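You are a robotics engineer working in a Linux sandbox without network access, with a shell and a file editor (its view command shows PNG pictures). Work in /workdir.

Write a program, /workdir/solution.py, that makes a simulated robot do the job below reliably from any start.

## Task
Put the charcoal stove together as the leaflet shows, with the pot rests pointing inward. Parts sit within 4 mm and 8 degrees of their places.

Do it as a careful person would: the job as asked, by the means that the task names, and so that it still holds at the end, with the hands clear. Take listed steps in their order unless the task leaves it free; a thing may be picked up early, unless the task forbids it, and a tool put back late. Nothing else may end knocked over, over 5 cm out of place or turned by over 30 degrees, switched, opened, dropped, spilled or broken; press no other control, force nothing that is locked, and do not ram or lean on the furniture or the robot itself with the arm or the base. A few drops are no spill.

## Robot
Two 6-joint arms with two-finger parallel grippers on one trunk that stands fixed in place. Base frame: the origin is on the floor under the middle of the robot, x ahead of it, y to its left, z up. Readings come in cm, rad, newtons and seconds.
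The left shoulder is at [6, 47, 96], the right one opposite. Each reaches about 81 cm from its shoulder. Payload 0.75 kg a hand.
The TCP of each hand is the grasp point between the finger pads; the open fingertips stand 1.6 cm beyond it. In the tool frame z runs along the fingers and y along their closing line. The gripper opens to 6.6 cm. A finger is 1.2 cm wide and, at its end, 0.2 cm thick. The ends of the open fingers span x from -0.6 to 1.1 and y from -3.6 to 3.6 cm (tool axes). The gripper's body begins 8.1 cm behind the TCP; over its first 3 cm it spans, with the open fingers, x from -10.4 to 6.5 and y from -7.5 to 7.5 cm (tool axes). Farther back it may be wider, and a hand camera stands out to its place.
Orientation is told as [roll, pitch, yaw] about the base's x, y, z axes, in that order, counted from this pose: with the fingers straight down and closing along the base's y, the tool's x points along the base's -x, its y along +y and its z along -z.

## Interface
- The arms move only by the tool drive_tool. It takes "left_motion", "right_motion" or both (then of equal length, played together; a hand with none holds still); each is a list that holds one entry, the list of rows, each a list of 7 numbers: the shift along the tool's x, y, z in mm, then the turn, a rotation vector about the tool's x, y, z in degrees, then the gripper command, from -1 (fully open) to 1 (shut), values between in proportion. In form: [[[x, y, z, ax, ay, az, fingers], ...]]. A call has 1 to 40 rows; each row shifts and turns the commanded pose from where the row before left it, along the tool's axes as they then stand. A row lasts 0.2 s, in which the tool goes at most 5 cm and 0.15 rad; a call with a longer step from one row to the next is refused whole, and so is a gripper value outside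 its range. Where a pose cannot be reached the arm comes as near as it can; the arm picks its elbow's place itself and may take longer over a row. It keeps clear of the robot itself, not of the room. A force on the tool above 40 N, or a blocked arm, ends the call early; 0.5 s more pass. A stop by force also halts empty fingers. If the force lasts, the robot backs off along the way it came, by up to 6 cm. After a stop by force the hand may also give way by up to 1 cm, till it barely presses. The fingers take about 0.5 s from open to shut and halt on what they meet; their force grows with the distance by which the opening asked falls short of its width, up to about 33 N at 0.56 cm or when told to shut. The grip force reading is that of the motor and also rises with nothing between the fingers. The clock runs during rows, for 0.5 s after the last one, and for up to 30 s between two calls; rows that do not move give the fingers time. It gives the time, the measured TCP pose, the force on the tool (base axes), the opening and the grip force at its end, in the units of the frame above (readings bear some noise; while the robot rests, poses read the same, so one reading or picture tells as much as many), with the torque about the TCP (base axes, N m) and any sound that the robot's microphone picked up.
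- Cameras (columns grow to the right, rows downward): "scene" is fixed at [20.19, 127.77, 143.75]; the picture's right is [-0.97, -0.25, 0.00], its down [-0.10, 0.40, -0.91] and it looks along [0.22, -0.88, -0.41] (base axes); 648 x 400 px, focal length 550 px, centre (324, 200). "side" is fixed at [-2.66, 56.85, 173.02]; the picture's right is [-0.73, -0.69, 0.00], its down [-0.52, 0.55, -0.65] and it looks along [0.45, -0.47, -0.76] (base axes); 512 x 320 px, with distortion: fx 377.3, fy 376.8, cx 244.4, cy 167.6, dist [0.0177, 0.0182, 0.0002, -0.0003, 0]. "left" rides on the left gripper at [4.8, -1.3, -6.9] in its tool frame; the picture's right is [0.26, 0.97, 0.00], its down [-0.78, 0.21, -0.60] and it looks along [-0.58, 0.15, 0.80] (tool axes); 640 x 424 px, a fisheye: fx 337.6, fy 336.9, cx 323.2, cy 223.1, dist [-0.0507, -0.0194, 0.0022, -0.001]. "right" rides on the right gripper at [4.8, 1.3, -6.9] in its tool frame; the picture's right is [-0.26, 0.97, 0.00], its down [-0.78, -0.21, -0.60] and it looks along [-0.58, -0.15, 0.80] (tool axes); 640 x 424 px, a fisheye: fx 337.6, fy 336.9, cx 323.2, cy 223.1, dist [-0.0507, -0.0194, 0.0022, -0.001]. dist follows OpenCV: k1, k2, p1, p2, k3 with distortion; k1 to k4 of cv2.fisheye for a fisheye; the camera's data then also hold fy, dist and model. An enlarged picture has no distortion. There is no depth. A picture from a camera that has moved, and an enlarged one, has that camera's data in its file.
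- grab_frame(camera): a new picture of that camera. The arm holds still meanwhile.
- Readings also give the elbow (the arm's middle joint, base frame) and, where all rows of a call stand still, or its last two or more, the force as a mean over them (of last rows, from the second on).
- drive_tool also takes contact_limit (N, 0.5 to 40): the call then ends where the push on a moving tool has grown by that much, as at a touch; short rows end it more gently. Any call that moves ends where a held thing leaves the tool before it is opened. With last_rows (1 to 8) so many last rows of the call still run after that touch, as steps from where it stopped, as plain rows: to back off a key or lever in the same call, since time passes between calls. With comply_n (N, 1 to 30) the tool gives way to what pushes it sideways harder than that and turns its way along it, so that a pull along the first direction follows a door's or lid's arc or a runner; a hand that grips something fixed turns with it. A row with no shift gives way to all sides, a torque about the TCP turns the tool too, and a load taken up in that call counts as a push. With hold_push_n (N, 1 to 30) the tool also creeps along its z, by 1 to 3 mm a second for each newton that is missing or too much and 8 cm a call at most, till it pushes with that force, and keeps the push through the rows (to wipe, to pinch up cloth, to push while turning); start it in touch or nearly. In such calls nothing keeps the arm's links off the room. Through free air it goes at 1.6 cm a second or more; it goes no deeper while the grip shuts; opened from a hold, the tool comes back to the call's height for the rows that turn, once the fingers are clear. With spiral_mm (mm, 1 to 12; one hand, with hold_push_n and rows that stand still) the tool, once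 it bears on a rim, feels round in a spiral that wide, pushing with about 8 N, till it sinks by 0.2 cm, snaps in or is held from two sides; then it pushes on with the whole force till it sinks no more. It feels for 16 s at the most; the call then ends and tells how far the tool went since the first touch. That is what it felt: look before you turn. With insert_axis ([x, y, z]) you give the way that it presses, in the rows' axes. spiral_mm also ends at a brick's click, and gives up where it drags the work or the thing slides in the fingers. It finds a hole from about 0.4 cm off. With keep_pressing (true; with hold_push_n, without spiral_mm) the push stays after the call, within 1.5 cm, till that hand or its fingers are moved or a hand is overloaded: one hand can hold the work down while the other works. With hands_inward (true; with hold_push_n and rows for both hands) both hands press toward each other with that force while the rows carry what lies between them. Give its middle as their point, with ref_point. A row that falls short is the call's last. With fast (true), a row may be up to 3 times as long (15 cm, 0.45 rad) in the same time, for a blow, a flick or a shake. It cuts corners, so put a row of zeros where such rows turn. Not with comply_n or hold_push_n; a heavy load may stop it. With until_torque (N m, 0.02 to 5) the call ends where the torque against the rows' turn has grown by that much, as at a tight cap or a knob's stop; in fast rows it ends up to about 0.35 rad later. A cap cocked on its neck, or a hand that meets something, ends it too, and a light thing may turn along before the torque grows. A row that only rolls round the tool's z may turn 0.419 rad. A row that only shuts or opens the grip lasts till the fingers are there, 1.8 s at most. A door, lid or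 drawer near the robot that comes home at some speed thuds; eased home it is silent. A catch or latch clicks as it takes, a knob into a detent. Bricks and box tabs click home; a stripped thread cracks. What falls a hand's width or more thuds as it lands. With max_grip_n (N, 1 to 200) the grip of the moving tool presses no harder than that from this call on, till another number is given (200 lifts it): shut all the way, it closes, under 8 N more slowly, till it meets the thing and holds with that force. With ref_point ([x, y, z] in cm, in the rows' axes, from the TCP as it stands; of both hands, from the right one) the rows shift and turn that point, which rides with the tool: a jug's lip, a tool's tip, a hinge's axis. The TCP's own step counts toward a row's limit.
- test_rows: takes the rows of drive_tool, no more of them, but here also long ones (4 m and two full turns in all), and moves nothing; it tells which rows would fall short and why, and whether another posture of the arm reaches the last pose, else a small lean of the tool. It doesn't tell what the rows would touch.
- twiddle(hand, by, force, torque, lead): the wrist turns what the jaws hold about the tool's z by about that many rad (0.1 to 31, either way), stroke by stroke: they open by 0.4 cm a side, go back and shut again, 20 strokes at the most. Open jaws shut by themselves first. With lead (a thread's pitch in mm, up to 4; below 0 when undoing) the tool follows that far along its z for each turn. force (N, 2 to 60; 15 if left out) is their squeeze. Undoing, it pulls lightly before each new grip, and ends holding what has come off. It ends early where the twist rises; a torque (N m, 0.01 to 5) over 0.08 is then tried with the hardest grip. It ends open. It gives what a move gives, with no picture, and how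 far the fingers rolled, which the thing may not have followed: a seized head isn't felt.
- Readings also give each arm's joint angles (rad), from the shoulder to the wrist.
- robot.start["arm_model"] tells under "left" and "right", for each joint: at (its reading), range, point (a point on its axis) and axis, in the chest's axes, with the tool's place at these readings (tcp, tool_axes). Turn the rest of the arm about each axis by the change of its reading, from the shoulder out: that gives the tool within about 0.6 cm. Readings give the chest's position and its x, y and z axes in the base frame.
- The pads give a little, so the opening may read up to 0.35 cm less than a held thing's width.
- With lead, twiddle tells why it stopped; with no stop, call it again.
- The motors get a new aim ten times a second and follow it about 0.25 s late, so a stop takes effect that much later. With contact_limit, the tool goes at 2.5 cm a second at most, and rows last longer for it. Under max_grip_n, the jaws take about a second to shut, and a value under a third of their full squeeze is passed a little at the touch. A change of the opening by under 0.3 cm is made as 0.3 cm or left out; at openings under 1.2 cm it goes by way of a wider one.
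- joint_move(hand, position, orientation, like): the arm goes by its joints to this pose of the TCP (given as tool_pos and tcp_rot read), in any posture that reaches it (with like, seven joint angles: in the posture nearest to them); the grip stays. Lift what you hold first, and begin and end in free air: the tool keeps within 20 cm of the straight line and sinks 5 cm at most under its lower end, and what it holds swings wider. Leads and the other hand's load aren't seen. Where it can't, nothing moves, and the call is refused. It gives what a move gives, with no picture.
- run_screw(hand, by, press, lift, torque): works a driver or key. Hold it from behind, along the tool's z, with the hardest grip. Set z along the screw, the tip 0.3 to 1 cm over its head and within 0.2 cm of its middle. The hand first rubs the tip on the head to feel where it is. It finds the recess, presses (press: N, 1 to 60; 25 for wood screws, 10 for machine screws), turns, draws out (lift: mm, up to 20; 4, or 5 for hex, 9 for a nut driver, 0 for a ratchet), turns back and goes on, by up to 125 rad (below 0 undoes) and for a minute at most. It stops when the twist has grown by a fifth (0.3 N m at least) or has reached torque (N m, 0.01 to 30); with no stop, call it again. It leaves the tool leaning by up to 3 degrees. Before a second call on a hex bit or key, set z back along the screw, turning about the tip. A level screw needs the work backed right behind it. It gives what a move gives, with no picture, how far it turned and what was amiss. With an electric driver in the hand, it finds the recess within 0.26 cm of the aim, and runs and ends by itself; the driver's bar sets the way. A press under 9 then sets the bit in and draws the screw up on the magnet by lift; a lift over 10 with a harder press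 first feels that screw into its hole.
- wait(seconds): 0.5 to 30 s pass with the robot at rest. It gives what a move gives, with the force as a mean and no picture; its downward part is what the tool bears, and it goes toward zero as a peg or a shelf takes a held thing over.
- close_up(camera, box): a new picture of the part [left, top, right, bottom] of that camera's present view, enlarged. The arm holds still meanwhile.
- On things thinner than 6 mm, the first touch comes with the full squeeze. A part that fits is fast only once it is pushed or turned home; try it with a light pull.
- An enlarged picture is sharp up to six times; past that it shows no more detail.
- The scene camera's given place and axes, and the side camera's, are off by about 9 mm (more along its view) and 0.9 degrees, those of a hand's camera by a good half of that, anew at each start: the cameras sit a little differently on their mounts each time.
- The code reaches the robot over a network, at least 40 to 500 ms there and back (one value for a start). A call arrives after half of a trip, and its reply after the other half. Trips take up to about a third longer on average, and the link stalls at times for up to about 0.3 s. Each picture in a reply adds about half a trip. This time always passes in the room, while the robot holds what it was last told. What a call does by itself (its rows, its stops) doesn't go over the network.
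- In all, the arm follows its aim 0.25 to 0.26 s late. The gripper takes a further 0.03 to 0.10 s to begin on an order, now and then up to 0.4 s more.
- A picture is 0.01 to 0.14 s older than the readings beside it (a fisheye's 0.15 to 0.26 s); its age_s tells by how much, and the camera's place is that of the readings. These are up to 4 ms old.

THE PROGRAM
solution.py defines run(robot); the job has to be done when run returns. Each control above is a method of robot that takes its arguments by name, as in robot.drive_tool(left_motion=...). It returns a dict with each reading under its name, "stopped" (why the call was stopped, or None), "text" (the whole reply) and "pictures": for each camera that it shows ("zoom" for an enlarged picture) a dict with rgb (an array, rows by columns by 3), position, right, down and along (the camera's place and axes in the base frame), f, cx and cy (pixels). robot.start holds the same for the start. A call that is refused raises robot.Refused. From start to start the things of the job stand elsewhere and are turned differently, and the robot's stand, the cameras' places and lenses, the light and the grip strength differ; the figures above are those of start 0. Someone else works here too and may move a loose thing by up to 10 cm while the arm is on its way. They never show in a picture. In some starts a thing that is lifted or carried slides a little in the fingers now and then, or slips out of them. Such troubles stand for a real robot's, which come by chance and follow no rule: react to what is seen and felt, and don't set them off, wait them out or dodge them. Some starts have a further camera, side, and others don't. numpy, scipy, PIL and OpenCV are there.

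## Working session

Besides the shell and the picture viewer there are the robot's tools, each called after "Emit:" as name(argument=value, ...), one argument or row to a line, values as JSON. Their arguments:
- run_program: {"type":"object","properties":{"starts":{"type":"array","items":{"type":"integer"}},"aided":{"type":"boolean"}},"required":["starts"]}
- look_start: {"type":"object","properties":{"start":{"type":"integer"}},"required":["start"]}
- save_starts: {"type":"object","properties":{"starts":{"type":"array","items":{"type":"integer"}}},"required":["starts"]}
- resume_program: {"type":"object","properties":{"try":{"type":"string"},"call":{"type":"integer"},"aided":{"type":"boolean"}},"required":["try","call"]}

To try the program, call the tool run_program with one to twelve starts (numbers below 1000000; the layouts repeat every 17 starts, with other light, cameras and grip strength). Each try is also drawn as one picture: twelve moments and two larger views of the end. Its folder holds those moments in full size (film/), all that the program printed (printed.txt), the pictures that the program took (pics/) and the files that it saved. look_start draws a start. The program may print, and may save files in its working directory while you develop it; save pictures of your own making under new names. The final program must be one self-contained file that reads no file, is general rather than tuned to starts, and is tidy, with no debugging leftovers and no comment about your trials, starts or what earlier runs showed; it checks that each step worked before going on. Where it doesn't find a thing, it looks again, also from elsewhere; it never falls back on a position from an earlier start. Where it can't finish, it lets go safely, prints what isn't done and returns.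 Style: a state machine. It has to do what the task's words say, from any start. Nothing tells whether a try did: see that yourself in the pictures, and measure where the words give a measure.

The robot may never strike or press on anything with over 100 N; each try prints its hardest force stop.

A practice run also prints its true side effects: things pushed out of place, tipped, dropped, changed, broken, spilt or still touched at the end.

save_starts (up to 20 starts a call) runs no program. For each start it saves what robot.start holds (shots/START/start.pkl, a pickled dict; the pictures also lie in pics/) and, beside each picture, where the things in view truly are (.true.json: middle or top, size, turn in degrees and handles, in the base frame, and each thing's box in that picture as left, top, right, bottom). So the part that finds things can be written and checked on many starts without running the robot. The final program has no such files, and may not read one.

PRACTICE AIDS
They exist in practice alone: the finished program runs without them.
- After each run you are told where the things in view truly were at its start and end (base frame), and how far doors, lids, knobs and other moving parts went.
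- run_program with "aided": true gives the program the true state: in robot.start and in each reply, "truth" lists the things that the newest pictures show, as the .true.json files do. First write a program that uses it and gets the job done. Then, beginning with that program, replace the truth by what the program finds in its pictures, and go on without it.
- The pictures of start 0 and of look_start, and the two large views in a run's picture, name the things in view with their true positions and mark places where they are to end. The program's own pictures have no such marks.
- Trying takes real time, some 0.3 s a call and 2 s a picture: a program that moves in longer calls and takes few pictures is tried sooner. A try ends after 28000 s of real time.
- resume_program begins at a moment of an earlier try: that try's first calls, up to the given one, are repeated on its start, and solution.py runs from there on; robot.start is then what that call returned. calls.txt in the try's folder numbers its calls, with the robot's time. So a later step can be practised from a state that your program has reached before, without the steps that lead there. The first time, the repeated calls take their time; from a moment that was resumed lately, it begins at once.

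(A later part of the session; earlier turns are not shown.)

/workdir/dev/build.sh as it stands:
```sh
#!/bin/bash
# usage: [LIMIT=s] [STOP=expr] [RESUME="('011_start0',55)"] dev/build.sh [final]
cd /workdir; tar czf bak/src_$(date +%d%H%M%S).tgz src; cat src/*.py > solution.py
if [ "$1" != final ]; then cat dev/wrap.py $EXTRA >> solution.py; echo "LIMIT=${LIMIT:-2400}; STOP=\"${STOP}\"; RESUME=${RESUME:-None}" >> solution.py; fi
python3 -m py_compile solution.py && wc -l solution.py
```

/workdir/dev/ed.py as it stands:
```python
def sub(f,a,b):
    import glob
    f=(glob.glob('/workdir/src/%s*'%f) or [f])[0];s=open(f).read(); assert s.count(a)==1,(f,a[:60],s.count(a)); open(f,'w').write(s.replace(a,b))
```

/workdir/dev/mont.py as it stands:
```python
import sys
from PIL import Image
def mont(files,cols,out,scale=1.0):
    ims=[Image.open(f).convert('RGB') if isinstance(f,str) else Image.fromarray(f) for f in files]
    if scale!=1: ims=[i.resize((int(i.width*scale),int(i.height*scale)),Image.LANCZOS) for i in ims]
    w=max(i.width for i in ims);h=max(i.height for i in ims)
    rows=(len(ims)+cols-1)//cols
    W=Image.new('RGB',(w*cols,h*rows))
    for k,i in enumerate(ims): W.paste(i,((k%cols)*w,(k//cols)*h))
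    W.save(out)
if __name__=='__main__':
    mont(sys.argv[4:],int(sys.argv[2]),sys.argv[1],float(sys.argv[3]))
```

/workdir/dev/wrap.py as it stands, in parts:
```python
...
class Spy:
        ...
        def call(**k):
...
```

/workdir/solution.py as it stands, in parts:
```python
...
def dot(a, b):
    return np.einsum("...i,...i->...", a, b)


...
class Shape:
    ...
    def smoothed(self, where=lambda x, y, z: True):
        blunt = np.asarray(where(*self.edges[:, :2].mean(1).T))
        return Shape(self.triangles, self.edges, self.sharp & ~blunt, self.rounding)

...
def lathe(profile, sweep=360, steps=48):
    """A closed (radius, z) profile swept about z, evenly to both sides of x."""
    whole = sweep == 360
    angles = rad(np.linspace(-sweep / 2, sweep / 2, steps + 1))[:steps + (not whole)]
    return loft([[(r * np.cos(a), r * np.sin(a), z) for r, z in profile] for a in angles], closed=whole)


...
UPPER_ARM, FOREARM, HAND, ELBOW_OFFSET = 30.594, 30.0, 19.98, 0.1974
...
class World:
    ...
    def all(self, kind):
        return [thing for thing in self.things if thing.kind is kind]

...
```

```bash
cd /workdir; cat > dev/t.py <<'E'
from ed import sub
sub('10','import contextlib\n','''"""Puts the charcoal stove together: ash pan, air shutter, grate, three linings and three pot rests.

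The hands' cameras match the edges of known shapes, and one Kalman filter keeps track of the hands and the things.
The planner picks hand, grasp and way for each carry. Job, at the end, is the state machine that runs it all.
Lengths are in cm, and poses are 4 x 4 matrices.
"""
import contextlib
''')
sub('20','''    shell = lathe([(10.21, 1.8), (10.21, 2.2), (10.17, 2.2), (8.05, 8.69), (10.06, 14.28), (10.32, 14.5), (10.32, 14.61),
                   (10.25, 14.72), (10.1, 14.79), (10.0, 14.45), (7.79, 8.61), (5.97, 8.61), (6.07, 8.05), (5.02, 8.05),
                   (5.02, 1.8)]).smoothed(lambda x, y, z: z > 14)
''','''    shell = lathe([(10.21, 1.8), (10.21, 2.2), (10.17, 2.2), (8.05, 8.69), (10.06, 14.28), (10.32, 14.5),
                   (10.32, 14.61), (10.25, 14.72), (10.1, 14.79), (10.0, 14.45), (7.79, 8.61), (5.97, 8.61),
                   (6.07, 8.05), (5.02, 8.05), (5.02, 1.8)]).smoothed(lambda x, y, z: z > 14)
''')
sub('40','''        elbow = np.arccos(np.clip((dot(wrist, wrist) - UPPER_ARM ** 2 - FOREARM ** 2) / (2 * UPPER_ARM * FOREARM), -1, 1))
''','''        stretch = (dot(wrist, wrist) - UPPER_ARM ** 2 - FOREARM ** 2) / (2 * UPPER_ARM * FOREARM)
        elbow = np.arccos(np.clip(stretch, -1, 1))
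''')
E
dev/py t.py; dev/build.sh final; awk 'length>120' solution.py | wc -l; grep -n "open(\|pickle\|truth" solution.py; cp solution.py bak/final_028.py
```

```text
2378 solution.py
0
```

Emit:
run_program(
  starts=[34,35,36,37,38,39,40,41,42,43],
)

```text
start 34: the program ran to its end; ended at 840 s after 547 calls; force stops 1, the hardest at 46 N; side effects: none; picture: runs/028_start34/film.png
truly, at the start (base frame, cm): ash pan middle [33.1, -22.0, 75.2], turned -1.0 degrees; air shutter middle [42.0, -35.0, 78.9], turned -90.0 degrees; cast grate middle [37.4, 14.5, 75.2], turned 84.0 degrees; clay lining middle [54.5, 24.5, 77.8], turned 79.0 degrees; clay lining middle [69.0, 43.4, 77.8], turned -84.0 degrees; clay lining middle [42.0, 40.3, 77.8], turned 31.0 degrees; pot rest middle [58.4, -24.0, 78.5], turned 0.0 degrees; pot rest middle [58.4, -30.0, 78.5], turned 0.0 degrees; pot rest middle [58.4, -36.0, 78.5], turned 0.0 degrees; stove body middle [58.5, 0.0, 81.3], turned -90.0 degrees
truly, at the end (base frame, cm): ash pan middle [32.9, -8.0, 77.4], turned -55.0 degrees; air shutter middle [28.7, -10.7, 79.9], turned 125.0 degrees; cast grate middle [38.9, -3.5, 83.2], turned 126.0 degrees; clay lining middle [38.1, 3.0, 86.4], turned 97.0 degrees; clay lining middle [33.6, -7.5, 86.4], turned -144.0 degrees; clay lining middle [44.9, -6.4, 86.4], turned -25.0 degrees; pot rest middle [31.1, 0.0, 88.7], turned 155.0 degrees; pot rest middle [39.7, -12.1, 88.7], turned -85.0 degrees; pot rest middle [45.9, 1.4, 88.7], turned 35.0 degrees
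Trouble: stopped in row 6 (right hand): the held thing left the tool; the commanded pose is now the measured one
Trouble: stopped in row 3 (right hand): the force on the tool passed its limit at 46 N (the readings are from after the stop); the commanded pose is now the measured one
Trouble: stopped in row 8 (left hand): the held thing left the tool; the commanded pose is now the measured one
The stove is put together.

start 35: the program ran to its end; ended at 1120 s after 717 calls; force stops 0; side effects: none; picture: runs/028_start35/film.png
truly, at the start (base frame, cm): ash pan middle [34.6, -10.7, 75.2], turned 177.0 degrees; air shutter middle [37.0, -35.0, 78.9], turned -90.0 degrees; cast grate middle [32.5, 16.6, 75.2], turned -100.0 degrees; clay lining middle [51.5, 22.4, 77.8], turned -96.0 degrees; clay lining middle [55.3, 42.3, 77.8], turned -18.0 degrees; clay lining middle [36.7, 50.2, 77.8], turned -50.0 degrees; pot rest middle [53.4, -24.0, 78.5], turned 0.0 degrees; pot rest middle [53.4, -30.0, 78.5], turned 0.0 degrees; pot rest middle [53.4, -36.0, 78.5], turned 0.0 degrees; stove body middle [53.5, 0.0, 81.3], turned -90.0 degrees
truly, at the end (base frame, cm): ash pan middle [29.5, -10.2, 77.4], turned -54.0 degrees; air shutter middle [25.5, -13.3, 79.9], turned 126.0 degrees; cast grate middle [35.7, -6.1, 83.2], turned -55.0 degrees; clay lining middle [35.1, 0.5, 86.4], turned 93.0 degrees; clay lining middle [30.2, -9.8, 86.4], turned -147.0 degrees; clay lining middle [41.5, -9.0, 86.4], turned -25.0 degrees; pot rest middle [27.8, -2.5, 88.7], turned 156.0 degrees; pot rest middle [36.5, -14.6, 88.7], turned -84.0 degrees; pot rest middle [42.6, -1.1, 88.7], turned 36.0 degrees
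Trouble: stopped in row 6 (left hand): the held thing left the tool; the commanded pose is now the measured one
Trouble: the pot rest doesn't go in
The stove is put together.

start 36: the program ran to its end; ended at 769 s after 445 calls; force stops 0; side effects: none; picture: runs/028_start36/film.png
truly, at the start (base frame, cm): ash pan middle [36.7, -26.6, 75.2], turned -77.0 degrees; air shutter middle [42.0, -40.0, 78.9], turned -90.0 degrees; cast grate middle [38.2, 13.1, 75.2], turned -49.0 degrees; clay lining middle [64.2, 14.3, 77.8], turned -88.0 degrees; clay lining middle [61.5, 34.3, 77.8], turned 72.0 degrees; clay lining middle [37.8, 36.0, 77.8], turned -1.0 degrees; pot rest middle [58.4, -29.0, 78.5], turned 0.0 degrees; pot rest middle [58.4, -35.0, 78.5], turned 0.0 degrees; pot rest middle [58.4, -41.0, 78.5], turned 0.0 degrees; stove body middle [58.5, -5.0, 81.3], turned -90.0 degrees
truly, at the end (base frame, cm): ash pan middle [33.8, -2.8, 77.4], turned -134.0 degrees; air shutter middle [30.1, 0.7, 79.9], turned -134.0 degrees; cast grate middle [39.1, -8.2, 83.2], turned 46.0 degrees; clay lining middle [37.4, -14.4, 86.4], turned -105.0 degrees; clay lining middle [34.5, -3.5, 86.4], turned 136.0 degrees; clay lining middle [45.3, -6.3, 86.4], turned 16.0 degrees; pot rest middle [45.1, -14.1, 88.7], turned -44.0 degrees; pot rest middle [30.7, -10.5, 88.7], turned -164.0 degrees; pot rest middle [41.1, 0.2, 88.7], turned 76.0 degrees
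The stove is put together.

start 37: the program ran to its end; ended at 878 s after 513 calls; force stops 0; side effects: none; picture: runs/028_start37/film.png
truly, at the start (base frame, cm): ash pan middle [38.6, -24.8, 75.2], turned -88.0 degrees; air shutter middle [37.0, -40.0, 78.9], turned -90.0 degrees; cast grate middle [31.4, 0.7, 75.2], turned -154.0 degrees; clay lining middle [61.6, 21.3, 77.8], turned -65.0 degrees; clay lining middle [46.4, 32.2, 77.8], turned -176.0 degrees; clay lining middle [32.3, 27.2, 77.8], turned -33.0 degrees; pot rest middle [53.4, -29.0, 78.5], turned 0.0 degrees; pot rest middle [53.4, -35.0, 78.5], turned 0.0 degrees; pot rest middle [53.4, -41.0, 78.5], turned 0.0 degrees; stove body middle [53.5, -5.0, 81.3], turned -90.0 degrees
truly, at the end (base frame, cm): ash pan middle [29.2, -1.1, 77.4], turned -125.0 degrees; air shutter middle [25.0, 1.7, 79.9], turned 54.0 degrees; cast grate middle [35.2, -5.7, 83.2], turned -126.0 degrees; clay lining middle [34.7, -12.1, 86.4], turned -95.0 degrees; clay lining middle [41.2, -2.5, 86.4], turned 28.0 degrees; clay lining middle [30.0, -1.6, 86.4], turned 143.0 degrees; pot rest middle [42.1, -10.6, 88.7], turned -36.0 degrees; pot rest middle [27.3, -9.1, 88.7], turned -156.0 degrees; pot rest middle [36.0, 3.0, 88.7], turned 84.0 degrees
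Trouble: stopped in row 5 (right hand): the held thing left the tool; the commanded pose is now the measured one
Not fitted: lining

start 38: the program ran to its end; ended at 898 s after 493 calls; force stops 0; side effects: none; picture: runs/028_start38/film.png
truly, at the start (base frame, cm): ash pan middle [38.6, -22.0, 75.2], turned -105.0 degrees; air shutter middle [37.0, -35.0, 78.9], turned -90.0 degrees; cast grate middle [35.0, 22.4, 75.2], turned 177.0 degrees; clay lining middle [60.6, 22.7, 77.8], turned -67.0 degrees; clay lining middle [55.0, 39.3, 77.8], turned 134.0 degrees; clay lining middle [35.0, 39.8, 77.8], turned -20.0 degrees; pot rest middle [53.4, -24.0, 78.5], turned 0.0 degrees; pot rest middle [53.4, -30.0, 78.5], turned 0.0 degrees; pot rest middle [53.4, -36.0, 78.5], turned 0.0 degrees; stove body middle [53.5, 0.0, 81.3], turned -90.0 degrees
truly, at the end (base frame, cm): ash pan middle [29.6, -6.1, 77.4], turned -55.0 degrees; air shutter middle [25.4, -8.9, 79.9], turned 125.0 degrees; cast grate middle [35.6, -1.7, 83.2], turned -55.0 degrees; clay lining middle [30.0, -5.4, 86.4], turned -148.0 degrees; clay lining middle [34.8, 4.7, 86.4], turned 96.0 degrees; clay lining middle [41.4, -4.7, 86.4], turned -27.0 degrees; pot rest middle [36.3, -10.3, 88.7], turned -85.0 degrees; pot rest middle [5.5, 16.1, 5.2], turned 29.0 degrees; pot rest middle [42.5, 3.2, 88.7], turned 35.0 degrees
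The stove is put together.

start 39: the program ran to its end; ended at 759 s after 517 calls; force stops 0; side effects: none; picture: runs/028_start39/film.png
truly, at the start (base frame, cm): ash pan middle [39.7, -24.9, 75.2], turned -91.0 degrees; air shutter middle [37.0, -40.0, 78.9], turned -90.0 degrees; cast grate middle [32.1, -3.9, 75.2], turned -2.0 degrees; clay lining middle [45.1, 21.3, 77.8], turned 85.0 degrees; clay lining middle [55.3, 36.1, 77.8], turned 169.0 degrees; clay lining middle [37.9, 37.6, 77.8], turned 43.0 degrees; pot rest middle [53.4, -29.0, 78.5], turned 0.0 degrees; pot rest middle [53.4, -35.0, 78.5], turned 0.0 degrees; pot rest middle [53.4, -41.0, 78.5], turned 0.0 degrees; stove body middle [53.5, -5.0, 81.3], turned -90.0 degrees
truly, at the end (base frame, cm): ash pan middle [30.6, -1.2, 77.4], turned -136.0 degrees; air shutter middle [26.9, 2.3, 79.9], turned -135.0 degrees; cast grate middle [35.7, -6.5, 83.2], turned -136.0 degrees; clay lining middle [31.1, -1.7, 86.4], turned 132.0 degrees; clay lining middle [34.0, -12.8, 86.4], turned -104.0 degrees; clay lining middle [42.2, -4.9, 86.4], turned 15.0 degrees; pot rest middle [41.7, -12.6, 88.7], turned -45.0 degrees; pot rest middle [27.4, -8.7, 88.7], turned -165.0 degrees; pot rest middle [38.0, 1.8, 88.7], turned 75.0 degrees
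Trouble: stopped in row 6 (left hand): the held thing left the tool; the commanded pose is now the measured one
The stove is put together.

start 40: the program ran to its end; ended at 784 s after 471 calls; force stops 0; side effects: none; picture: runs/028_start40/film.png
truly, at the start (base frame, cm): ash pan middle [37.6, -17.1, 75.2], turned -73.0 degrees; air shutter middle [37.0, -30.0, 78.9], turned -90.0 degrees; cast grate middle [31.2, 3.9, 75.2], turned 137.0 degrees; clay lining middle [56.3, 30.9, 77.8], turned -86.0 degrees; clay lining middle [57.4, 47.9, 77.8], turned 34.0 degrees; clay lining middle [35.1, 38.8, 77.8], turned -167.0 degrees; pot rest middle [53.4, -19.0, 78.5], turned 0.0 degrees; pot rest middle [53.4, -25.0, 78.5], turned 0.0 degrees; pot rest middle [53.4, -31.0, 78.5], turned 0.0 degrees; stove body middle [53.5, 5.0, 81.3], turned -90.0 degrees
truly, at the end (base frame, cm): ash pan middle [29.5, -7.7, 77.4], turned -54.0 degrees; air shutter middle [25.3, -10.6, 79.9], turned 126.0 degrees; cast grate middle [35.5, -3.3, 83.2], turned -54.0 degrees; clay lining middle [29.9, -7.0, 86.4], turned -146.0 degrees; clay lining middle [41.5, -5.9, 86.4], turned -23.0 degrees; clay lining middle [34.8, 3.2, 86.4], turned 97.0 degrees; pot rest middle [27.7, 0.2, 88.7], turned 156.0 degrees; pot rest middle [36.4, -11.9, 88.7], turned -84.0 degrees; pot rest middle [42.5, 1.6, 88.7], turned 36.0 degrees
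Not fitted: lining

start 41: the program ran to its end; ended at 1043 s after 689 calls; force stops 0; side effects: none; picture: runs/028_start41/film.png
truly, at the start (base frame, cm): ash pan middle [33.5, -21.0, 75.2], turned -79.0 degrees; air shutter middle [37.0, -35.0, 78.9], turned -90.0 degrees; cast grate middle [32.8, 7.2, 75.2], turned -97.0 degrees; clay lining middle [52.4, 21.3, 77.8], turned -103.0 degrees; clay lining middle [49.9, 46.1, 77.8], turned 138.0 degrees; clay lining middle [31.0, 26.1, 77.8], turned -4.0 degrees; pot rest middle [53.4, -24.0, 78.5], turned 0.0 degrees; pot rest middle [53.4, -30.0, 78.5], turned 0.0 degrees; pot rest middle [53.4, -36.0, 78.5], turned 0.0 degrees; stove body middle [53.5, 0.0, 81.3], turned -90.0 degrees
truly, at the end (base frame, cm): ash pan middle [29.3, -7.8, 77.4], turned -55.0 degrees; air shutter middle [25.2, -10.5, 79.9], turned -55.0 degrees; cast grate middle [35.4, -3.6, 83.2], turned 125.0 degrees; clay lining middle [30.1, -7.4, 86.4], turned -144.0 degrees; clay lining middle [34.9, 2.9, 86.4], turned 95.0 degrees; clay lining middle [41.0, -6.3, 86.4], turned -24.0 degrees; pot rest middle [36.1, -12.1, 88.7], turned -85.0 degrees; pot rest middle [33.9, 10.8, 77.0], turned 23.0 degrees; pot rest middle [53.4, -36.0, 78.5], turned 0.0 degrees
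Trouble: stopped in row 6 (left hand): the held thing left the tool; the commanded pose is now the measured one
Trouble: the pot rest isn't where it was
Trouble: the pot rest isn't where it was
Trouble: the pot rest isn't where it was
Trouble: the pot rest isn't where it was
Trouble: the pot rest isn't where it was
Trouble: the pot rest isn't where it was
Trouble: the pot rest isn't where it was
Trouble: the pot rest isn't where it was
Trouble: the pot rest isn't where it was
Trouble: the fingers don't get round the pot rest
Not fitted: pot rest, pot rest

start 42: the program ran to its end; ended at 1015 s after 661 calls; force stops 0; side effects: none; picture: runs/028_start42/film.png
truly, at the start (base frame, cm): ash pan middle [63.6, -27.6, 75.2], turned -4.0 degrees; air shutter middle [37.0, -35.0, 78.9], turned -90.0 degrees; cast grate middle [30.2, 4.9, 75.2], turned 84.0 degrees; clay lining middle [67.1, 21.6, 77.8], turned -110.0 degrees; clay lining middle [62.9, 38.2, 77.8], turned -65.0 degrees; clay lining middle [35.6, 30.6, 77.8], turned 90.0 degrees; pot rest middle [53.4, -24.0, 78.5], turned 0.0 degrees; pot rest middle [53.4, -30.0, 78.5], turned 0.0 degrees; pot rest middle [53.4, -36.0, 78.5], turned 0.0 degrees; stove body middle [53.5, 0.0, 81.3], turned -90.0 degrees
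truly, at the end (base frame, cm): ash pan middle [28.6, -4.9, 77.4], turned -117.0 degrees; air shutter middle [24.1, -2.5, 79.9], turned 64.0 degrees; cast grate middle [35.2, -8.2, 83.2], turned 64.0 degrees; clay lining middle [35.3, -14.9, 86.4], turned -90.0 degrees; clay lining middle [29.5, -5.1, 86.4], turned 152.0 degrees; clay lining middle [40.5, -4.4, 86.4], turned 32.0 degrees; pot rest middle [34.7, 0.5, 88.7], turned 94.0 degrees; pot rest middle [42.9, -12.0, 88.7], turned -26.0 degrees; pot rest middle [28.1, -12.9, 88.7], turned -146.0 degrees
Trouble: stopped in row 9 (right hand): the held thing left the tool; the commanded pose is now the measured one
Trouble: the lining isn't where it was
Trouble: stopped in row 4 (left hand): the held thing left the tool; the commanded pose is now the measured one
Trouble: the pot rest isn't where it was
Trouble: the fingers don't get round the pot rest
Not fitted: lining

start 43: the program ran to its end; ended at 612 s after 460 calls; force stops 0; side effects: none; picture: runs/028_start43/film.png
truly, at the start (base frame, cm): ash pan middle [32.2, -14.2, 75.2], turned 178.0 degrees; air shutter middle [37.0, -35.0, 78.9], turned -90.0 degrees; cast grate middle [33.7, 22.1, 75.2], turned -81.0 degrees; clay lining middle [59.7, 24.5, 77.8], turned 103.0 degrees; clay lining middle [62.4, 38.6, 77.8], turned -96.0 degrees; clay lining middle [36.4, 46.2, 77.8], turned 158.0 degrees; pot rest middle [53.4, -24.0, 78.5], turned 0.0 degrees; pot rest middle [53.4, -30.0, 78.5], turned 0.0 degrees; pot rest middle [53.4, -36.0, 78.5], turned 0.0 degrees; stove body middle [53.5, 0.0, 81.3], turned -90.0 degrees
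truly, at the end (base frame, cm): ash pan middle [29.9, -7.1, 77.4], turned -54.0 degrees; air shutter middle [25.9, -10.0, 79.9], turned 125.0 degrees; cast grate middle [36.1, -2.9, 83.2], turned 126.0 degrees; clay lining middle [42.0, -5.9, 86.4], turned -26.0 degrees; clay lining middle [30.5, -6.6, 86.4], turned -147.0 degrees; clay lining middle [35.2, 3.7, 86.4], turned 99.0 degrees; pot rest middle [43.0, 2.1, 88.7], turned 35.0 degrees; pot rest middle [36.9, -11.5, 88.7], turned -85.0 degrees; pot rest middle [28.2, 0.6, 88.7], turned 155.0 degrees
The stove is put together.
```

View /workdir/runs/028_start38/film.png

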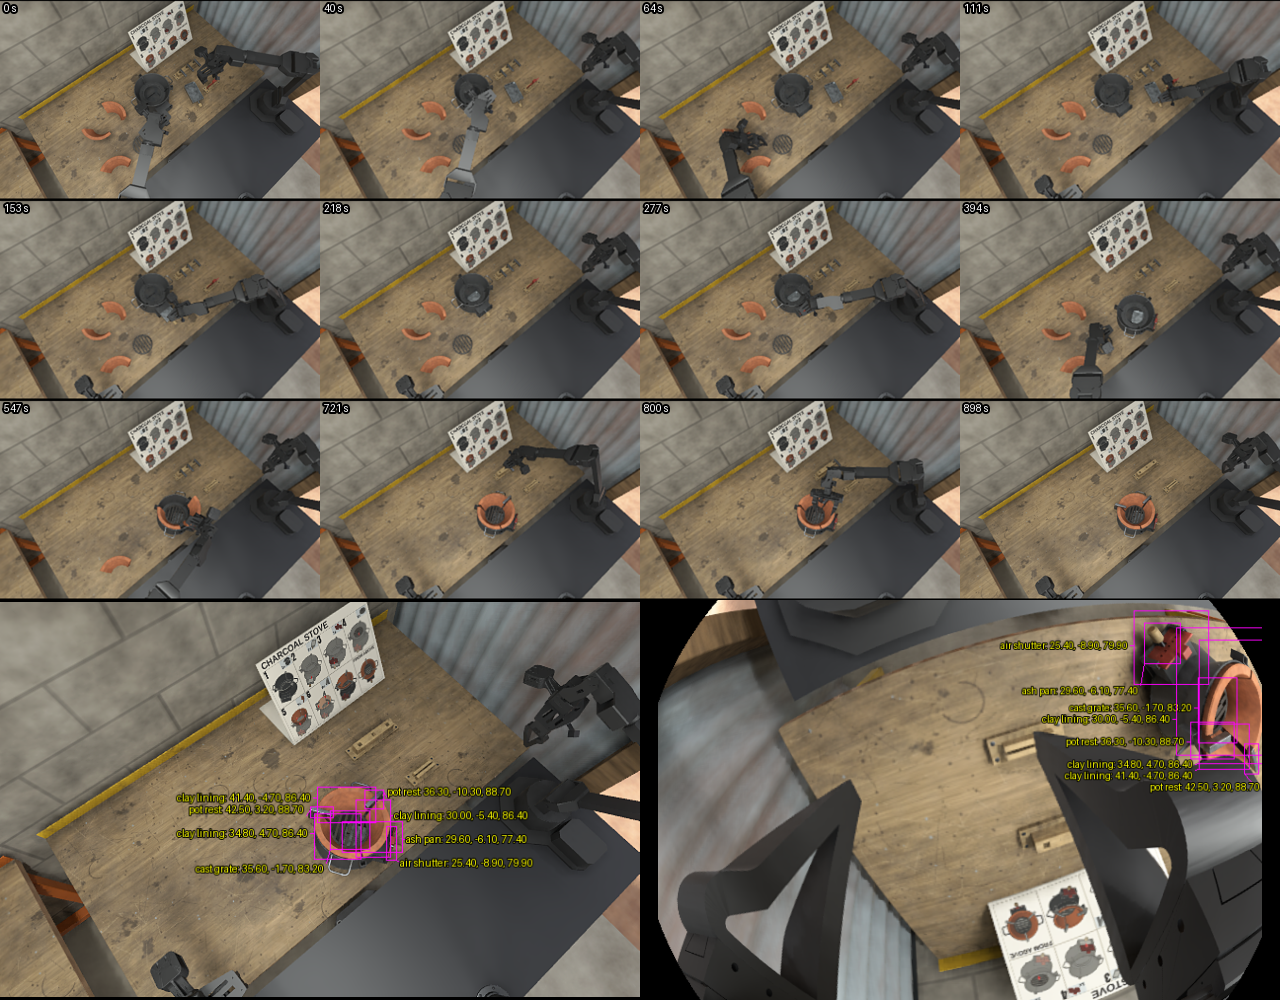

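```bash
cd /workdir; ls runs/028_start38; ls runs/028_start38/pics | wc -l; ls runs/028_start38/pics | tail -8; tail -32 runs/028_start38/calls.txt | cut -c1-200; cat dev/show.py
```

```text
calls.txt
film
film.png
pics
printed.txt
solution.py
430
537_right.json
537_right.png
539_right.json
539_right.png
541_right.json
541_right.png
543_right.json
543_right.png
462 843.1 s grab_frame
463 845.0 s drive_tool
464 845.5 s grab_frame
465 847.4 s drive_tool
466 847.8 s grab_frame
467 849.7 s drive_tool
468 850.2 s grab_frame
469 852.0 s drive_tool
470 852.5 s grab_frame
471 854.6 s drive_tool
472 855.1 s grab_frame
473 857.1 s drive_tool
474 857.6 s grab_frame
475 859.5 s drive_tool
476 860.0 s grab_frame
477 862.0 s drive_tool
478 862.5 s grab_frame
479 864.4 s drive_tool
480 864.9 s grab_frame
481 866.7 s drive_tool
482 869.1 s drive_tool
483 871.9 s drive_tool
484 873.4 s drive_tool
485 873.9 s grab_frame
486 877.0 s drive_tool
487 877.5 s grab_frame
488 882.1 s drive_tool
489 882.5 s grab_frame
490 886.1 s drive_tool
491 886.6 s grab_frame
492 896.1 s drive_tool
493 898.1 s drive_tool
"""show.py run cols scale n[:x0,y0,x1,y1][b|c|r] ...   (b: before, c: colours, r: raw)"""
from lib import *
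import re
run,cols,sc=sys.argv[1],int(sys.argv[2]),float(sys.argv[3]);R=records(run);ims=[]
for a in sys.argv[4:]:
    if '_' in a: R=records(a);continue
    n,crop,mode=re.match(r'(\d+)(?::([\d,]+))?(\w*)',a).groups();n=max(k for k in R if k<=int(n) and 'pic' in R[k]);rec=R[n];v=view_of(rec)
    h,op,cam,T,things=rec['before' if mode=='b' or 'after' not in rec else 'after'];im=bright(v,sc)
    if mode=='c': im=cv2.resize(np.array([[200,180,120],[90,90,255],[255,0,0]],np.uint8)[v.colours]*~v.covered[...,None],None,fx=sc,fy=sc)
    elif mode!='r':
        tri=[apply(T,kind_of(k,r).shape.triangles) for k,r,T in things]
        for i,(k,r,T) in enumerate(things): draw(im,v,kind_of(k,r).shape,T,np.concatenate([NONE]+tri[:i]+tri[i+1:]),(0,255,0) if k=='body' else (0,255,255))
    if crop: x0,y0,x1,y1=(int(int(c)*sc) for c in crop.split(','));im=im[y0:y1,x0:x1].copy()
    cv2.putText(im,f'{n} {h[0]}',(4,16),0,.55,(255,255,0),1);ims.append(im)
mont(ims,cols,'/workdir/pics/a.png')
```

```bash
cd /workdir; cat > dev/pp.py <<'E'
"""pp.py run cols scale call[:crop] ... : the run's own picture nearest to a call"""
from lib import *
import glob
run,cols,sc=sys.argv[1],int(sys.argv[2]),float(sys.argv[3]);ims=[]
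fs=sorted(glob.glob(f'/workdir/runs/{run}/pics/*.png'),key=lambda f:int(f.split('/')[-1].split('_')[0]))
ns=[int(f.split('/')[-1].split('_')[0]) for f in fs]
for a in sys.argv[4:]:
    n,*crop=a.split(':');k=int(n) if n[0]=='-' else int(np.argmin(abs(np.array(ns)-int(n))))
    im=cv2.imread(fs[k])[...,::-1];im=(255*(im/255.)**.7).astype(np.uint8)
    if crop: x0,y0,x1,y1=map(int,crop[0].split(','));im=im[y0:y1,x0:x1]
    im=cv2.resize(im,None,fx=sc,fy=sc,interpolation=cv2.INTER_AREA if sc<1 else cv2.INTER_CUBIC);cv2.putText(im,fs[k].split('/')[-1][:-4],(4,16),0,.55,(255,255,0),1);ims.append(im)
mont(ims,cols,'/workdir/pics/a.png')
E
ls runs/028_start38/pics/*.png | xargs -n1 basename | sed 's/.png//; s/_right/r/; s/_left/l/' | tail -60 | tr '\n' ' '; dev/py pp.py 028_start38 4 .5 -26 -24 -22 -20 -18 -16 -14 -12 -10 -8 -6 -5 -4 -3 -2 -1
```

```text
405r 407r 409r 412r 414r 416r 418r 420r 422r 427r 430r 432r 434r 438r 441r 443r 445r 447r 449r 451r 453r 455r 457r 460r 462r 464r 466r 468r 470r 472r 474r 476r 478r 480r 482r 484r 486r 492r 496r 498r 500r 502r 505r 507r 509r 511r 514r 516r 518r 520r 522r 524r 526r 528r 530r 532r 537r 539r 541r 543r 
```

View /workdir/pics/a.png

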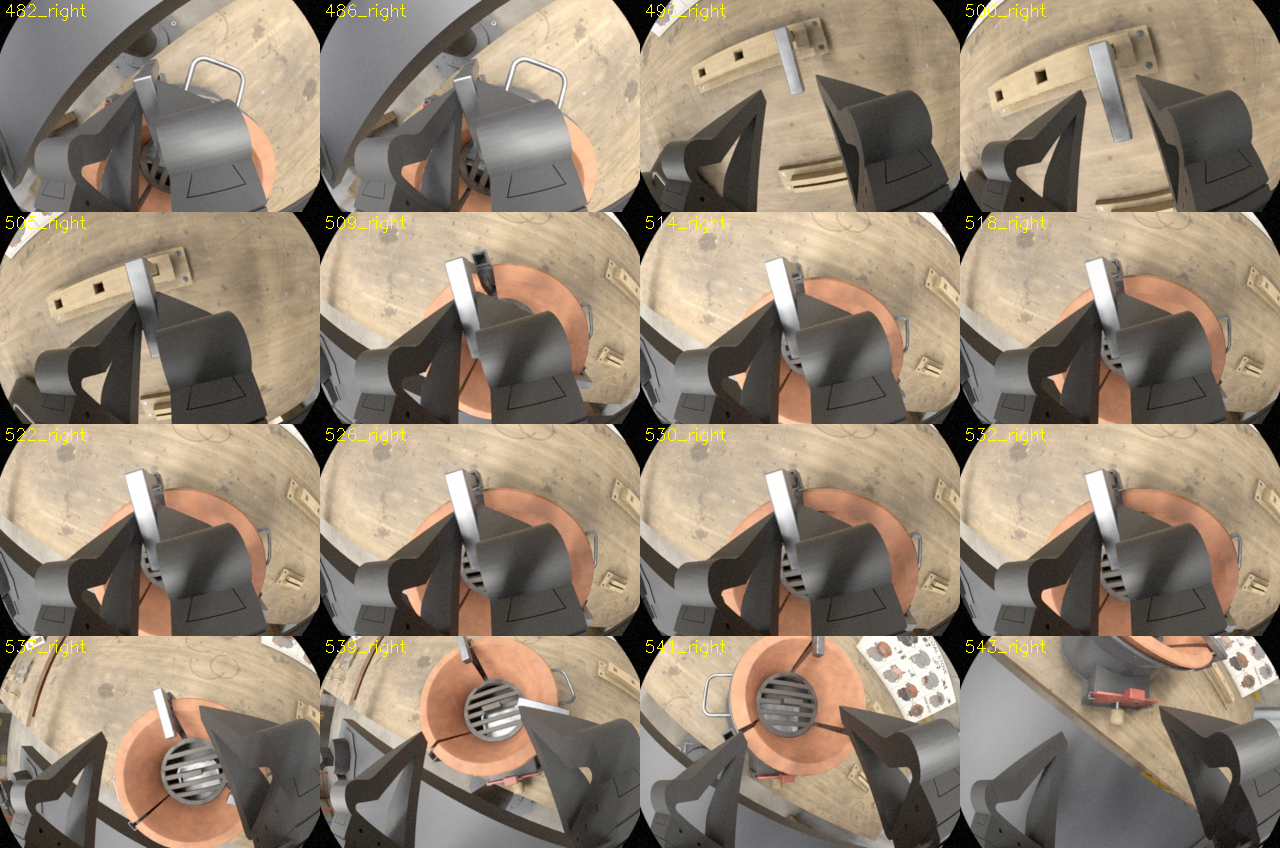

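```bash
cd /workdir; c=":200,60,400,260"; dev/py pp.py 028_start38 4 1.6 460$c 462$c 464$c 466$c 468$c 472$c 476$c 480$c 482$c 484$c 486$c 492:220,60,420,260
```

```text
(no output)
```

View /workdir/pics/a.png

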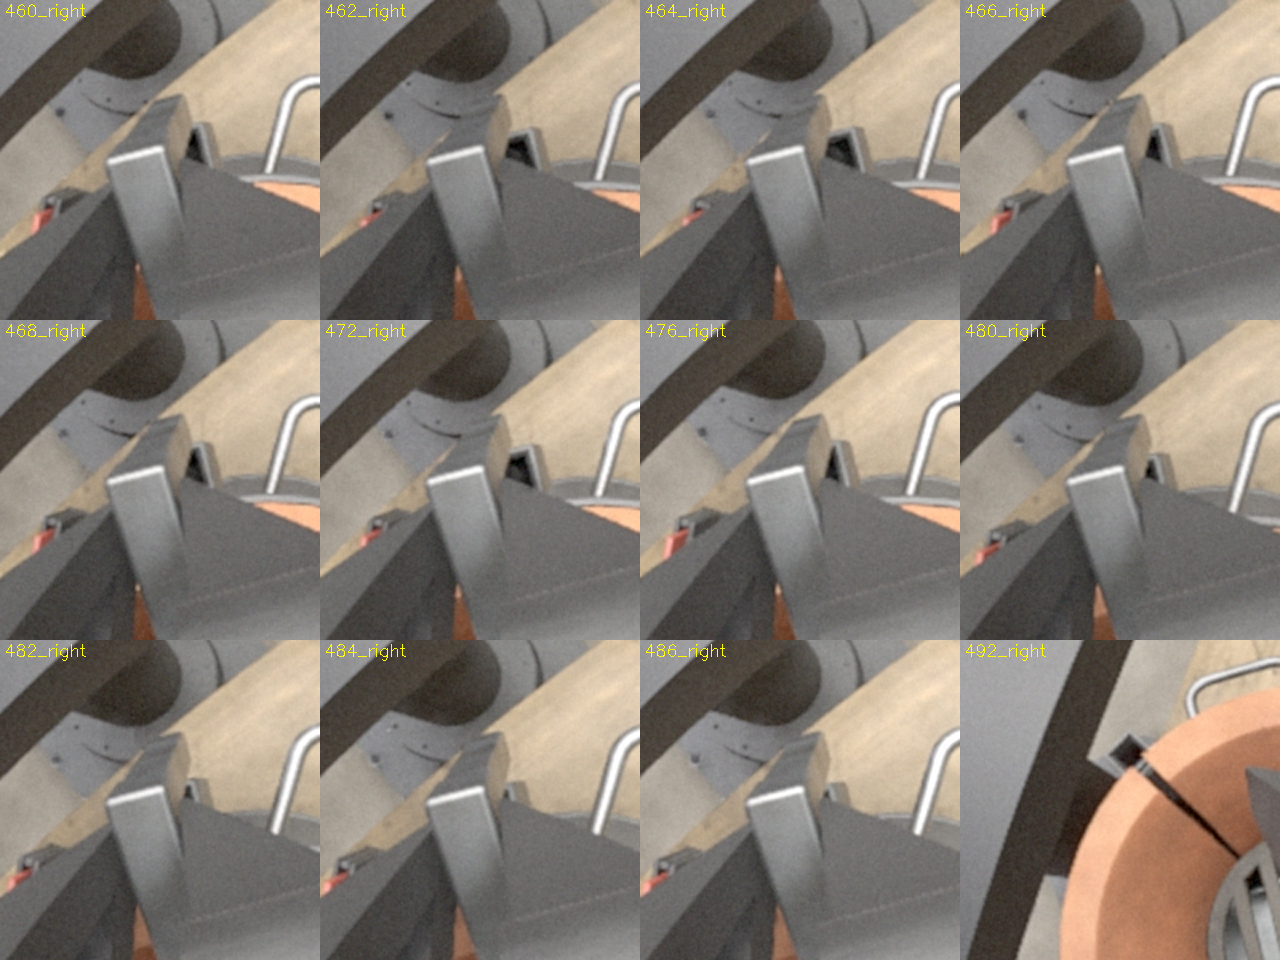

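```bash
cd /workdir; c=":160,20,480,340"; dev/py pp.py 028_start38 4 1 438$c 441$c 443$c 445$c 447$c 449$c 451$c 453$c 455$c 457$c 460$c 462$c; sed -n '388,425p' runs/028_start38/calls.txt | tr '\n' ';'; ls runs/028_start38/pics/*.png | wc -l; grep -c grab runs/028_start38/calls.txt
```

```text
388 722.8 s drive_tool;389 723.3 s grab_frame;390 732.7 s drive_tool;391 734.9 s drive_tool;392 735.4 s grab_frame;393 737.7 s drive_tool;394 738.2 s grab_frame;395 740.7 s drive_tool;396 741.1 s grab_frame;397 743.6 s drive_tool;398 744.0 s grab_frame;399 746.1 s drive_tool;400 746.6 s grab_frame;401 748.7 s drive_tool;402 749.2 s grab_frame;403 751.2 s drive_tool;404 751.7 s grab_frame;405 754.0 s drive_tool;406 754.5 s grab_frame;407 756.7 s drive_tool;408 757.1 s grab_frame;409 759.2 s drive_tool;410 759.7 s grab_frame;411 761.5 s drive_tool;412 762.0 s grab_frame;413 763.9 s drive_tool;414 764.4 s grab_frame;415 766.2 s drive_tool;416 766.7 s grab_frame;417 768.6 s drive_tool;418 769.0 s grab_frame;419 770.9 s drive_tool;420 771.4 s grab_frame;421 773.2 s drive_tool;422 773.7 s grab_frame;423 775.6 s drive_tool;424 776.1 s grab_frame;425 778.1 s drive_tool;215
211
```

View /workdir/pics/a.png

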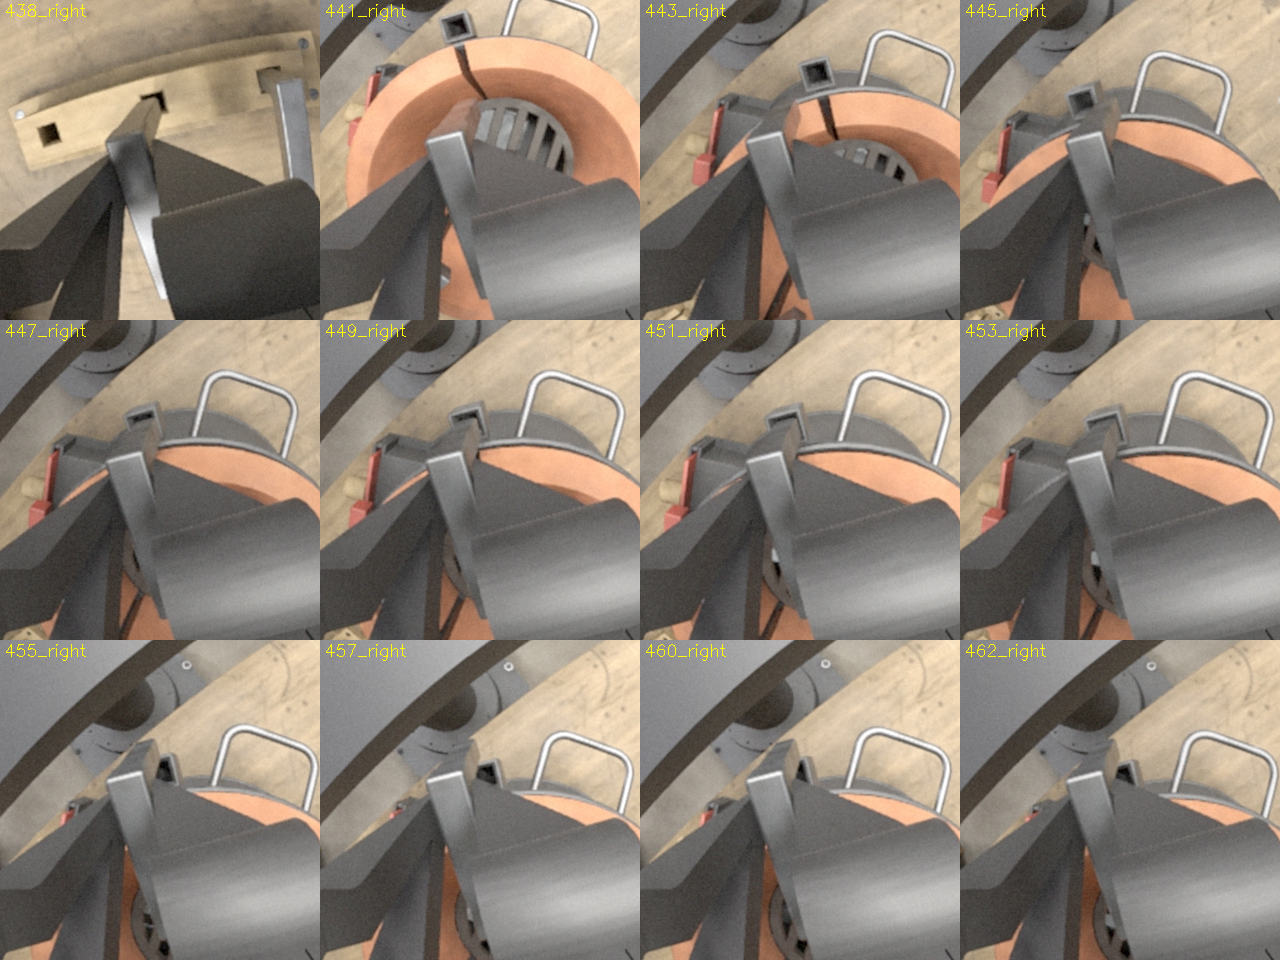

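```bash
cd /workdir; LIMIT=3600 dev/build.sh; sed -n 120,230p src/30_vision.py; cat runs/028_start38/pics/453_right.json
```

```text
2472 solution.py
class Trace:
    """The points on a shape's edges that a view shows when the shape has the pose T before the camera."""

    def __init__(self, view, shape, T, screens, count):
        eye = inv(T)[:3, 3]
        a, b, n1, n2 = shape.edges.transpose(1, 0, 2)
        facing = dot(n1, eye - a) > 0
        outline = facing != (dot(n2, eye - a) > 0)
        length = norm(view.project(apply(T, a)) - view.project(apply(T, b)), axis=1)
        ends = np.cumsum(length * (outline | shape.sharp & facing))
        self.spacing = max(3.0, ends[-1] / count)
        marks = np.arange(self.spacing / 2, ends[-1], self.spacing)
        i = np.searchsorted(ends, marks)
        share = (ends[i] - marks) / length[i]
        seen = view.shows(apply(T, b[i] + (a - b)[i] * share[:, None]), np.r_[apply(T, shape.triangles), screens])
        i = i[seen]
        self.view, self.points = view, shape.on_edges(i, share[seen], outline[i], eye)
        self.length = len(i) * self.spacing
        self.pixels, self.flow = view.flow(T, self.points)
        self.normals = unit(dot(self.flow[..., :3], (b - a)[i, None]))[:, ::-1] * (1, -1)
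        self.layers = layer_of(self.normals)
        self.across = dot(self.flow.transpose(0, 2, 1), self.normals[:, None])
        self.weights = np.where(outline[i], 1.0, 0.5)
        self.vagueness = (0.012 + 0.4 * shape.rounding[i] * ~outline[i]) * norm(self.across[:, :3], axis=1)

    def support(self, steps, edge_map):
        """How well the points lie on edges after each of these steps."""
        moved = (steps.astype(np.float32) @ self.flow.reshape(-1, 6).T.astype(np.float32)).reshape(len(steps), -1, 2)
        spot = ((moved + self.pixels.astype(np.float32) + 0.5) / 2).astype(np.int32)
        found = edge_map[self.layers, spot[..., 1].clip(0, edge_map.shape[1] - 1),
                         spot[..., 0].clip(0, edge_map.shape[2] - 1)]
        return found @ self.weights / self.weights.sum()

    def crossings(self, reach):
        """The offsets and strengths of the picture's edges across each point."""
        offsets = np.arange(-reach - 1, reach + 1.01, 0.5)
        lines = self.pixels[:, None] + self.normals[:, None] * offsets[:, None]
        tangents = self.normals[:, None, ::-1] * (-1, 1)
        profile = np.mean([cv2.remap(self.view.tone, (lines + k * tangents).astype(np.float32), None,
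                                     cv2.INTER_CUBIC, borderMode=cv2.BORDER_REPLICATE) for k in range(-2, 3)], 0)
        change = profile[:, 2:] - profile[:, :-2]
        slope, contrast = norm(change, axis=2), norm(change / np.maximum(profile[:, 1:-1], 20), axis=2)[:, 1:-1]
        before, here, after = slope[:, :-2], slope[:, 1:-1], slope[:, 2:]
        exact = offsets[2:-2] + np.clip((before - after) / np.minimum(before - 2 * here + after, -1e-9), -1, 1) / 4
        strength = (here > before) * (here >= after) * (contrast > 0.02) * contrast ** 2 / (contrast ** 2 + 0.045 ** 2)
        best = np.argsort(-strength, axis=1)[:, :5]
        return np.take_along_axis(exact, best, 1), np.take_along_axis(strength, best, 1)


class Match:
    """A shape's pose before the camera, drawn onto the picture's edges from a pose near it."""

    def __init__(self, view, shape, start, guess, spread, screens, reaches=(7, 4, 3)):
        self.pose, self.score, self.length, self.surprise = start, 0.0, 0.0, 0.0
        belief = inv(spread)
        for reach in reaches:
            trace = Trace(view, shape, self.pose, screens, 900 if reach == reaches[-1] else 400)
            if len(trace.points) < 8:
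                return
            offsets, strengths = trace.crossings(reach)
            J, step, back = trace.across, np.zeros(6), to_step(inv(self.pose) @ guess)
            for width in np.hypot(np.geomspace(reach / 2, max(reach / 5, 0.75), 6)[:, None], trace.vagueness):
                pull = strengths * bell(offsets - (J @ step)[:, None], width)
                total = pull.sum(1)
                weight = min(1.0, trace.spacing / 20) / (total + 0.25) / width ** 2
                information = J.T @ (J * (weight * total)[:, None])
                gradient = J.T @ (weight * (pull * offsets).sum(1))
                step = np.linalg.solve(information + belief, gradient + belief @ back)
            self.pose = self.pose @ to_pose(step)
        agreement = (strengths * bell(offsets - (J @ step)[:, None], np.hypot(1.25, trace.vagueness))).max(1)
        self.score = agreement @ trace.weights / trace.weights.sum()
        self.length, self.middle = trace.length, trace.points.mean(0)
        self.information, self.gradient = information, gradient - information @ step
        self.surprise = (step - back) @ belief @ (step - back)

    @property
    def worth(self):
        return self.score - 0.003 * self.surprise


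def likely_poses(view, shape, guess, spread, screens, count):
    """Scatters poses about a guess, breeds those that lie best on edges, and gives the best distinct ones."""
    trace = Trace(view, shape, guess, screens, 300)
    if len(trace.points) < 8:
        return []
    random = np.random.default_rng(0)
    metric = trace.across.T @ trace.across / len(trace.points)
    doubt = np.sqrt(np.trace(metric @ spread))
    if doubt < 1.5:
        return []
    belief = inv(2 * spread)
    coarse, fine = view.edge_maps
    steps = random.normal(size=(int(np.clip(15 * doubt ** 2, 300, 5000)), 6)) @ np.linalg.cholesky(2 * spread).T
    for edge_map, scatter in ((coarse, 3.0), (coarse, 1.5), (fine, 0.7), (fine, None)):
        worth = trace.support(steps, edge_map) - 0.004 * dot(steps @ belief, steps)
        ranked, parents = steps[np.argsort(-worth)[:400]], []
        while len(ranked) and len(parents) < (16 if scatter else count):
            parents.append(ranked[0])
            apart = ranked - ranked[0]
            ranked = ranked[dot(apart @ metric, apart) > 9]
        steps = np.array(parents)
        if scatter:
            noise = random.normal(size=(len(steps), 40, 6)) @ np.linalg.cholesky(inv(belief + metric / scatter ** 2)).T
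            steps = np.r_[steps, (steps[:, None] + noise).reshape(-1, 6)]
    return [guess @ to_pose(step) for step in steps]


def best_match(view, shape, guess, spread, screens, count=3):
    matches = [Match(view, shape, start, guess, spread, screens)
               for start in [guess] + likely_poses(view, shape, guess, spread, screens, count)]
    return max(matches, key=lambda match: match.worth)
{"position": [23.25, 5.41, 101.48], "right": [0.5876, 0.8088, -0.0217], "down": [0.7016, -0.4959, 0.5117], "along": [0.4031, -0.3159, -0.8589], "f": 337.6, "cx": 323.2, "cy": 223.1, "fy": 336.9, "dist": [-0.0507, -0.0194, 0.0022, -0.001], "model": "fisheye", "age_s": 0.208}
```

Emit:
run_program(
  starts=[38,41],
  aided=true,
)

```text
start 38: the program ran to its end; ended at 878 s after 468 calls; force stops 0; side effects: st rest1 on the floor; picture: runs/029_start38/film.png
truly, at the start (base frame, cm): ash pan middle [38.6, -22.0, 75.2], turned -105.0 degrees; air shutter middle [37.0, -35.0, 78.9], turned -90.0 degrees; cast grate middle [35.0, 22.4, 75.2], turned 177.0 degrees; clay lining middle [60.6, 22.7, 77.8], turned -67.0 degrees; clay lining middle [55.0, 39.3, 77.8], turned 134.0 degrees; clay lining middle [35.0, 39.8, 77.8], turned -20.0 degrees; pot rest middle [53.4, -24.0, 78.5], turned 0.0 degrees; pot rest middle [53.4, -30.0, 78.5], turned 0.0 degrees; pot rest middle [53.4, -36.0, 78.5], turned 0.0 degrees; stove body middle [53.5, 0.0, 81.3], turned -90.0 degrees
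truly, at the end (base frame, cm): ash pan middle [29.5, -6.3, 77.4], turned -55.0 degrees; air shutter middle [25.3, -9.2, 79.9], turned 125.0 degrees; cast grate middle [35.3, -1.9, 83.2], turned -54.0 degrees; clay lining middle [29.8, -5.6, 86.4], turned -148.0 degrees; clay lining middle [34.6, 4.6, 86.4], turned 96.0 degrees; clay lining middle [41.4, -4.9, 86.4], turned -28.0 degrees; pot rest middle [36.2, -10.4, 88.7], turned -85.0 degrees; pot rest middle [38.7, 23.8, 0.8], turned -165.0 degrees; pot rest middle [42.4, 3.1, 88.7], turned 35.0 degrees
The stove is put together.

start 41: the program ran to its end; ended at 901 s after 625 calls; force stops 0; side effects: none; picture: runs/029_start41/film.png
truly, at the start (base frame, cm): ash pan middle [33.5, -21.0, 75.2], turned -79.0 degrees; air shutter middle [37.0, -35.0, 78.9], turned -90.0 degrees; cast grate middle [32.8, 7.2, 75.2], turned -97.0 degrees; clay lining middle [52.4, 21.3, 77.8], turned -103.0 degrees; clay lining middle [49.9, 46.1, 77.8], turned 138.0 degrees; clay lining middle [31.0, 26.1, 77.8], turned -4.0 degrees; pot rest middle [53.4, -24.0, 78.5], turned 0.0 degrees; pot rest middle [53.4, -30.0, 78.5], turned 0.0 degrees; pot rest middle [53.4, -36.0, 78.5], turned 0.0 degrees; stove body middle [53.5, 0.0, 81.3], turned -90.0 degrees
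truly, at the end (base frame, cm): ash pan middle [29.6, -9.9, 77.4], turned -53.0 degrees; air shutter middle [25.7, -13.1, 79.9], turned -53.0 degrees; cast grate middle [35.5, -5.7, 83.2], turned -53.0 degrees; clay lining middle [30.3, -9.5, 86.4], turned -145.0 degrees; clay lining middle [34.9, 0.9, 86.4], turned 95.0 degrees; clay lining middle [41.6, -8.3, 86.4], turned -23.0 degrees; pot rest middle [36.7, -14.1, 88.7], turned -83.0 degrees; pot rest middle [27.7, -2.3, 88.7], turned 157.0 degrees; pot rest middle [42.4, -0.4, 88.7], turned 37.0 degrees
Trouble: the ash pan isn't where it was
Trouble: stopped in row 5 (left hand): the held thing left the tool; the commanded pose is now the measured one
Trouble: stopped in row 6 (right hand): the held thing left the tool; the commanded pose is now the measured one
Trouble: stopped in row 6 (right hand): the held thing left the tool; the commanded pose is now the measured one
The stove is put together.
```

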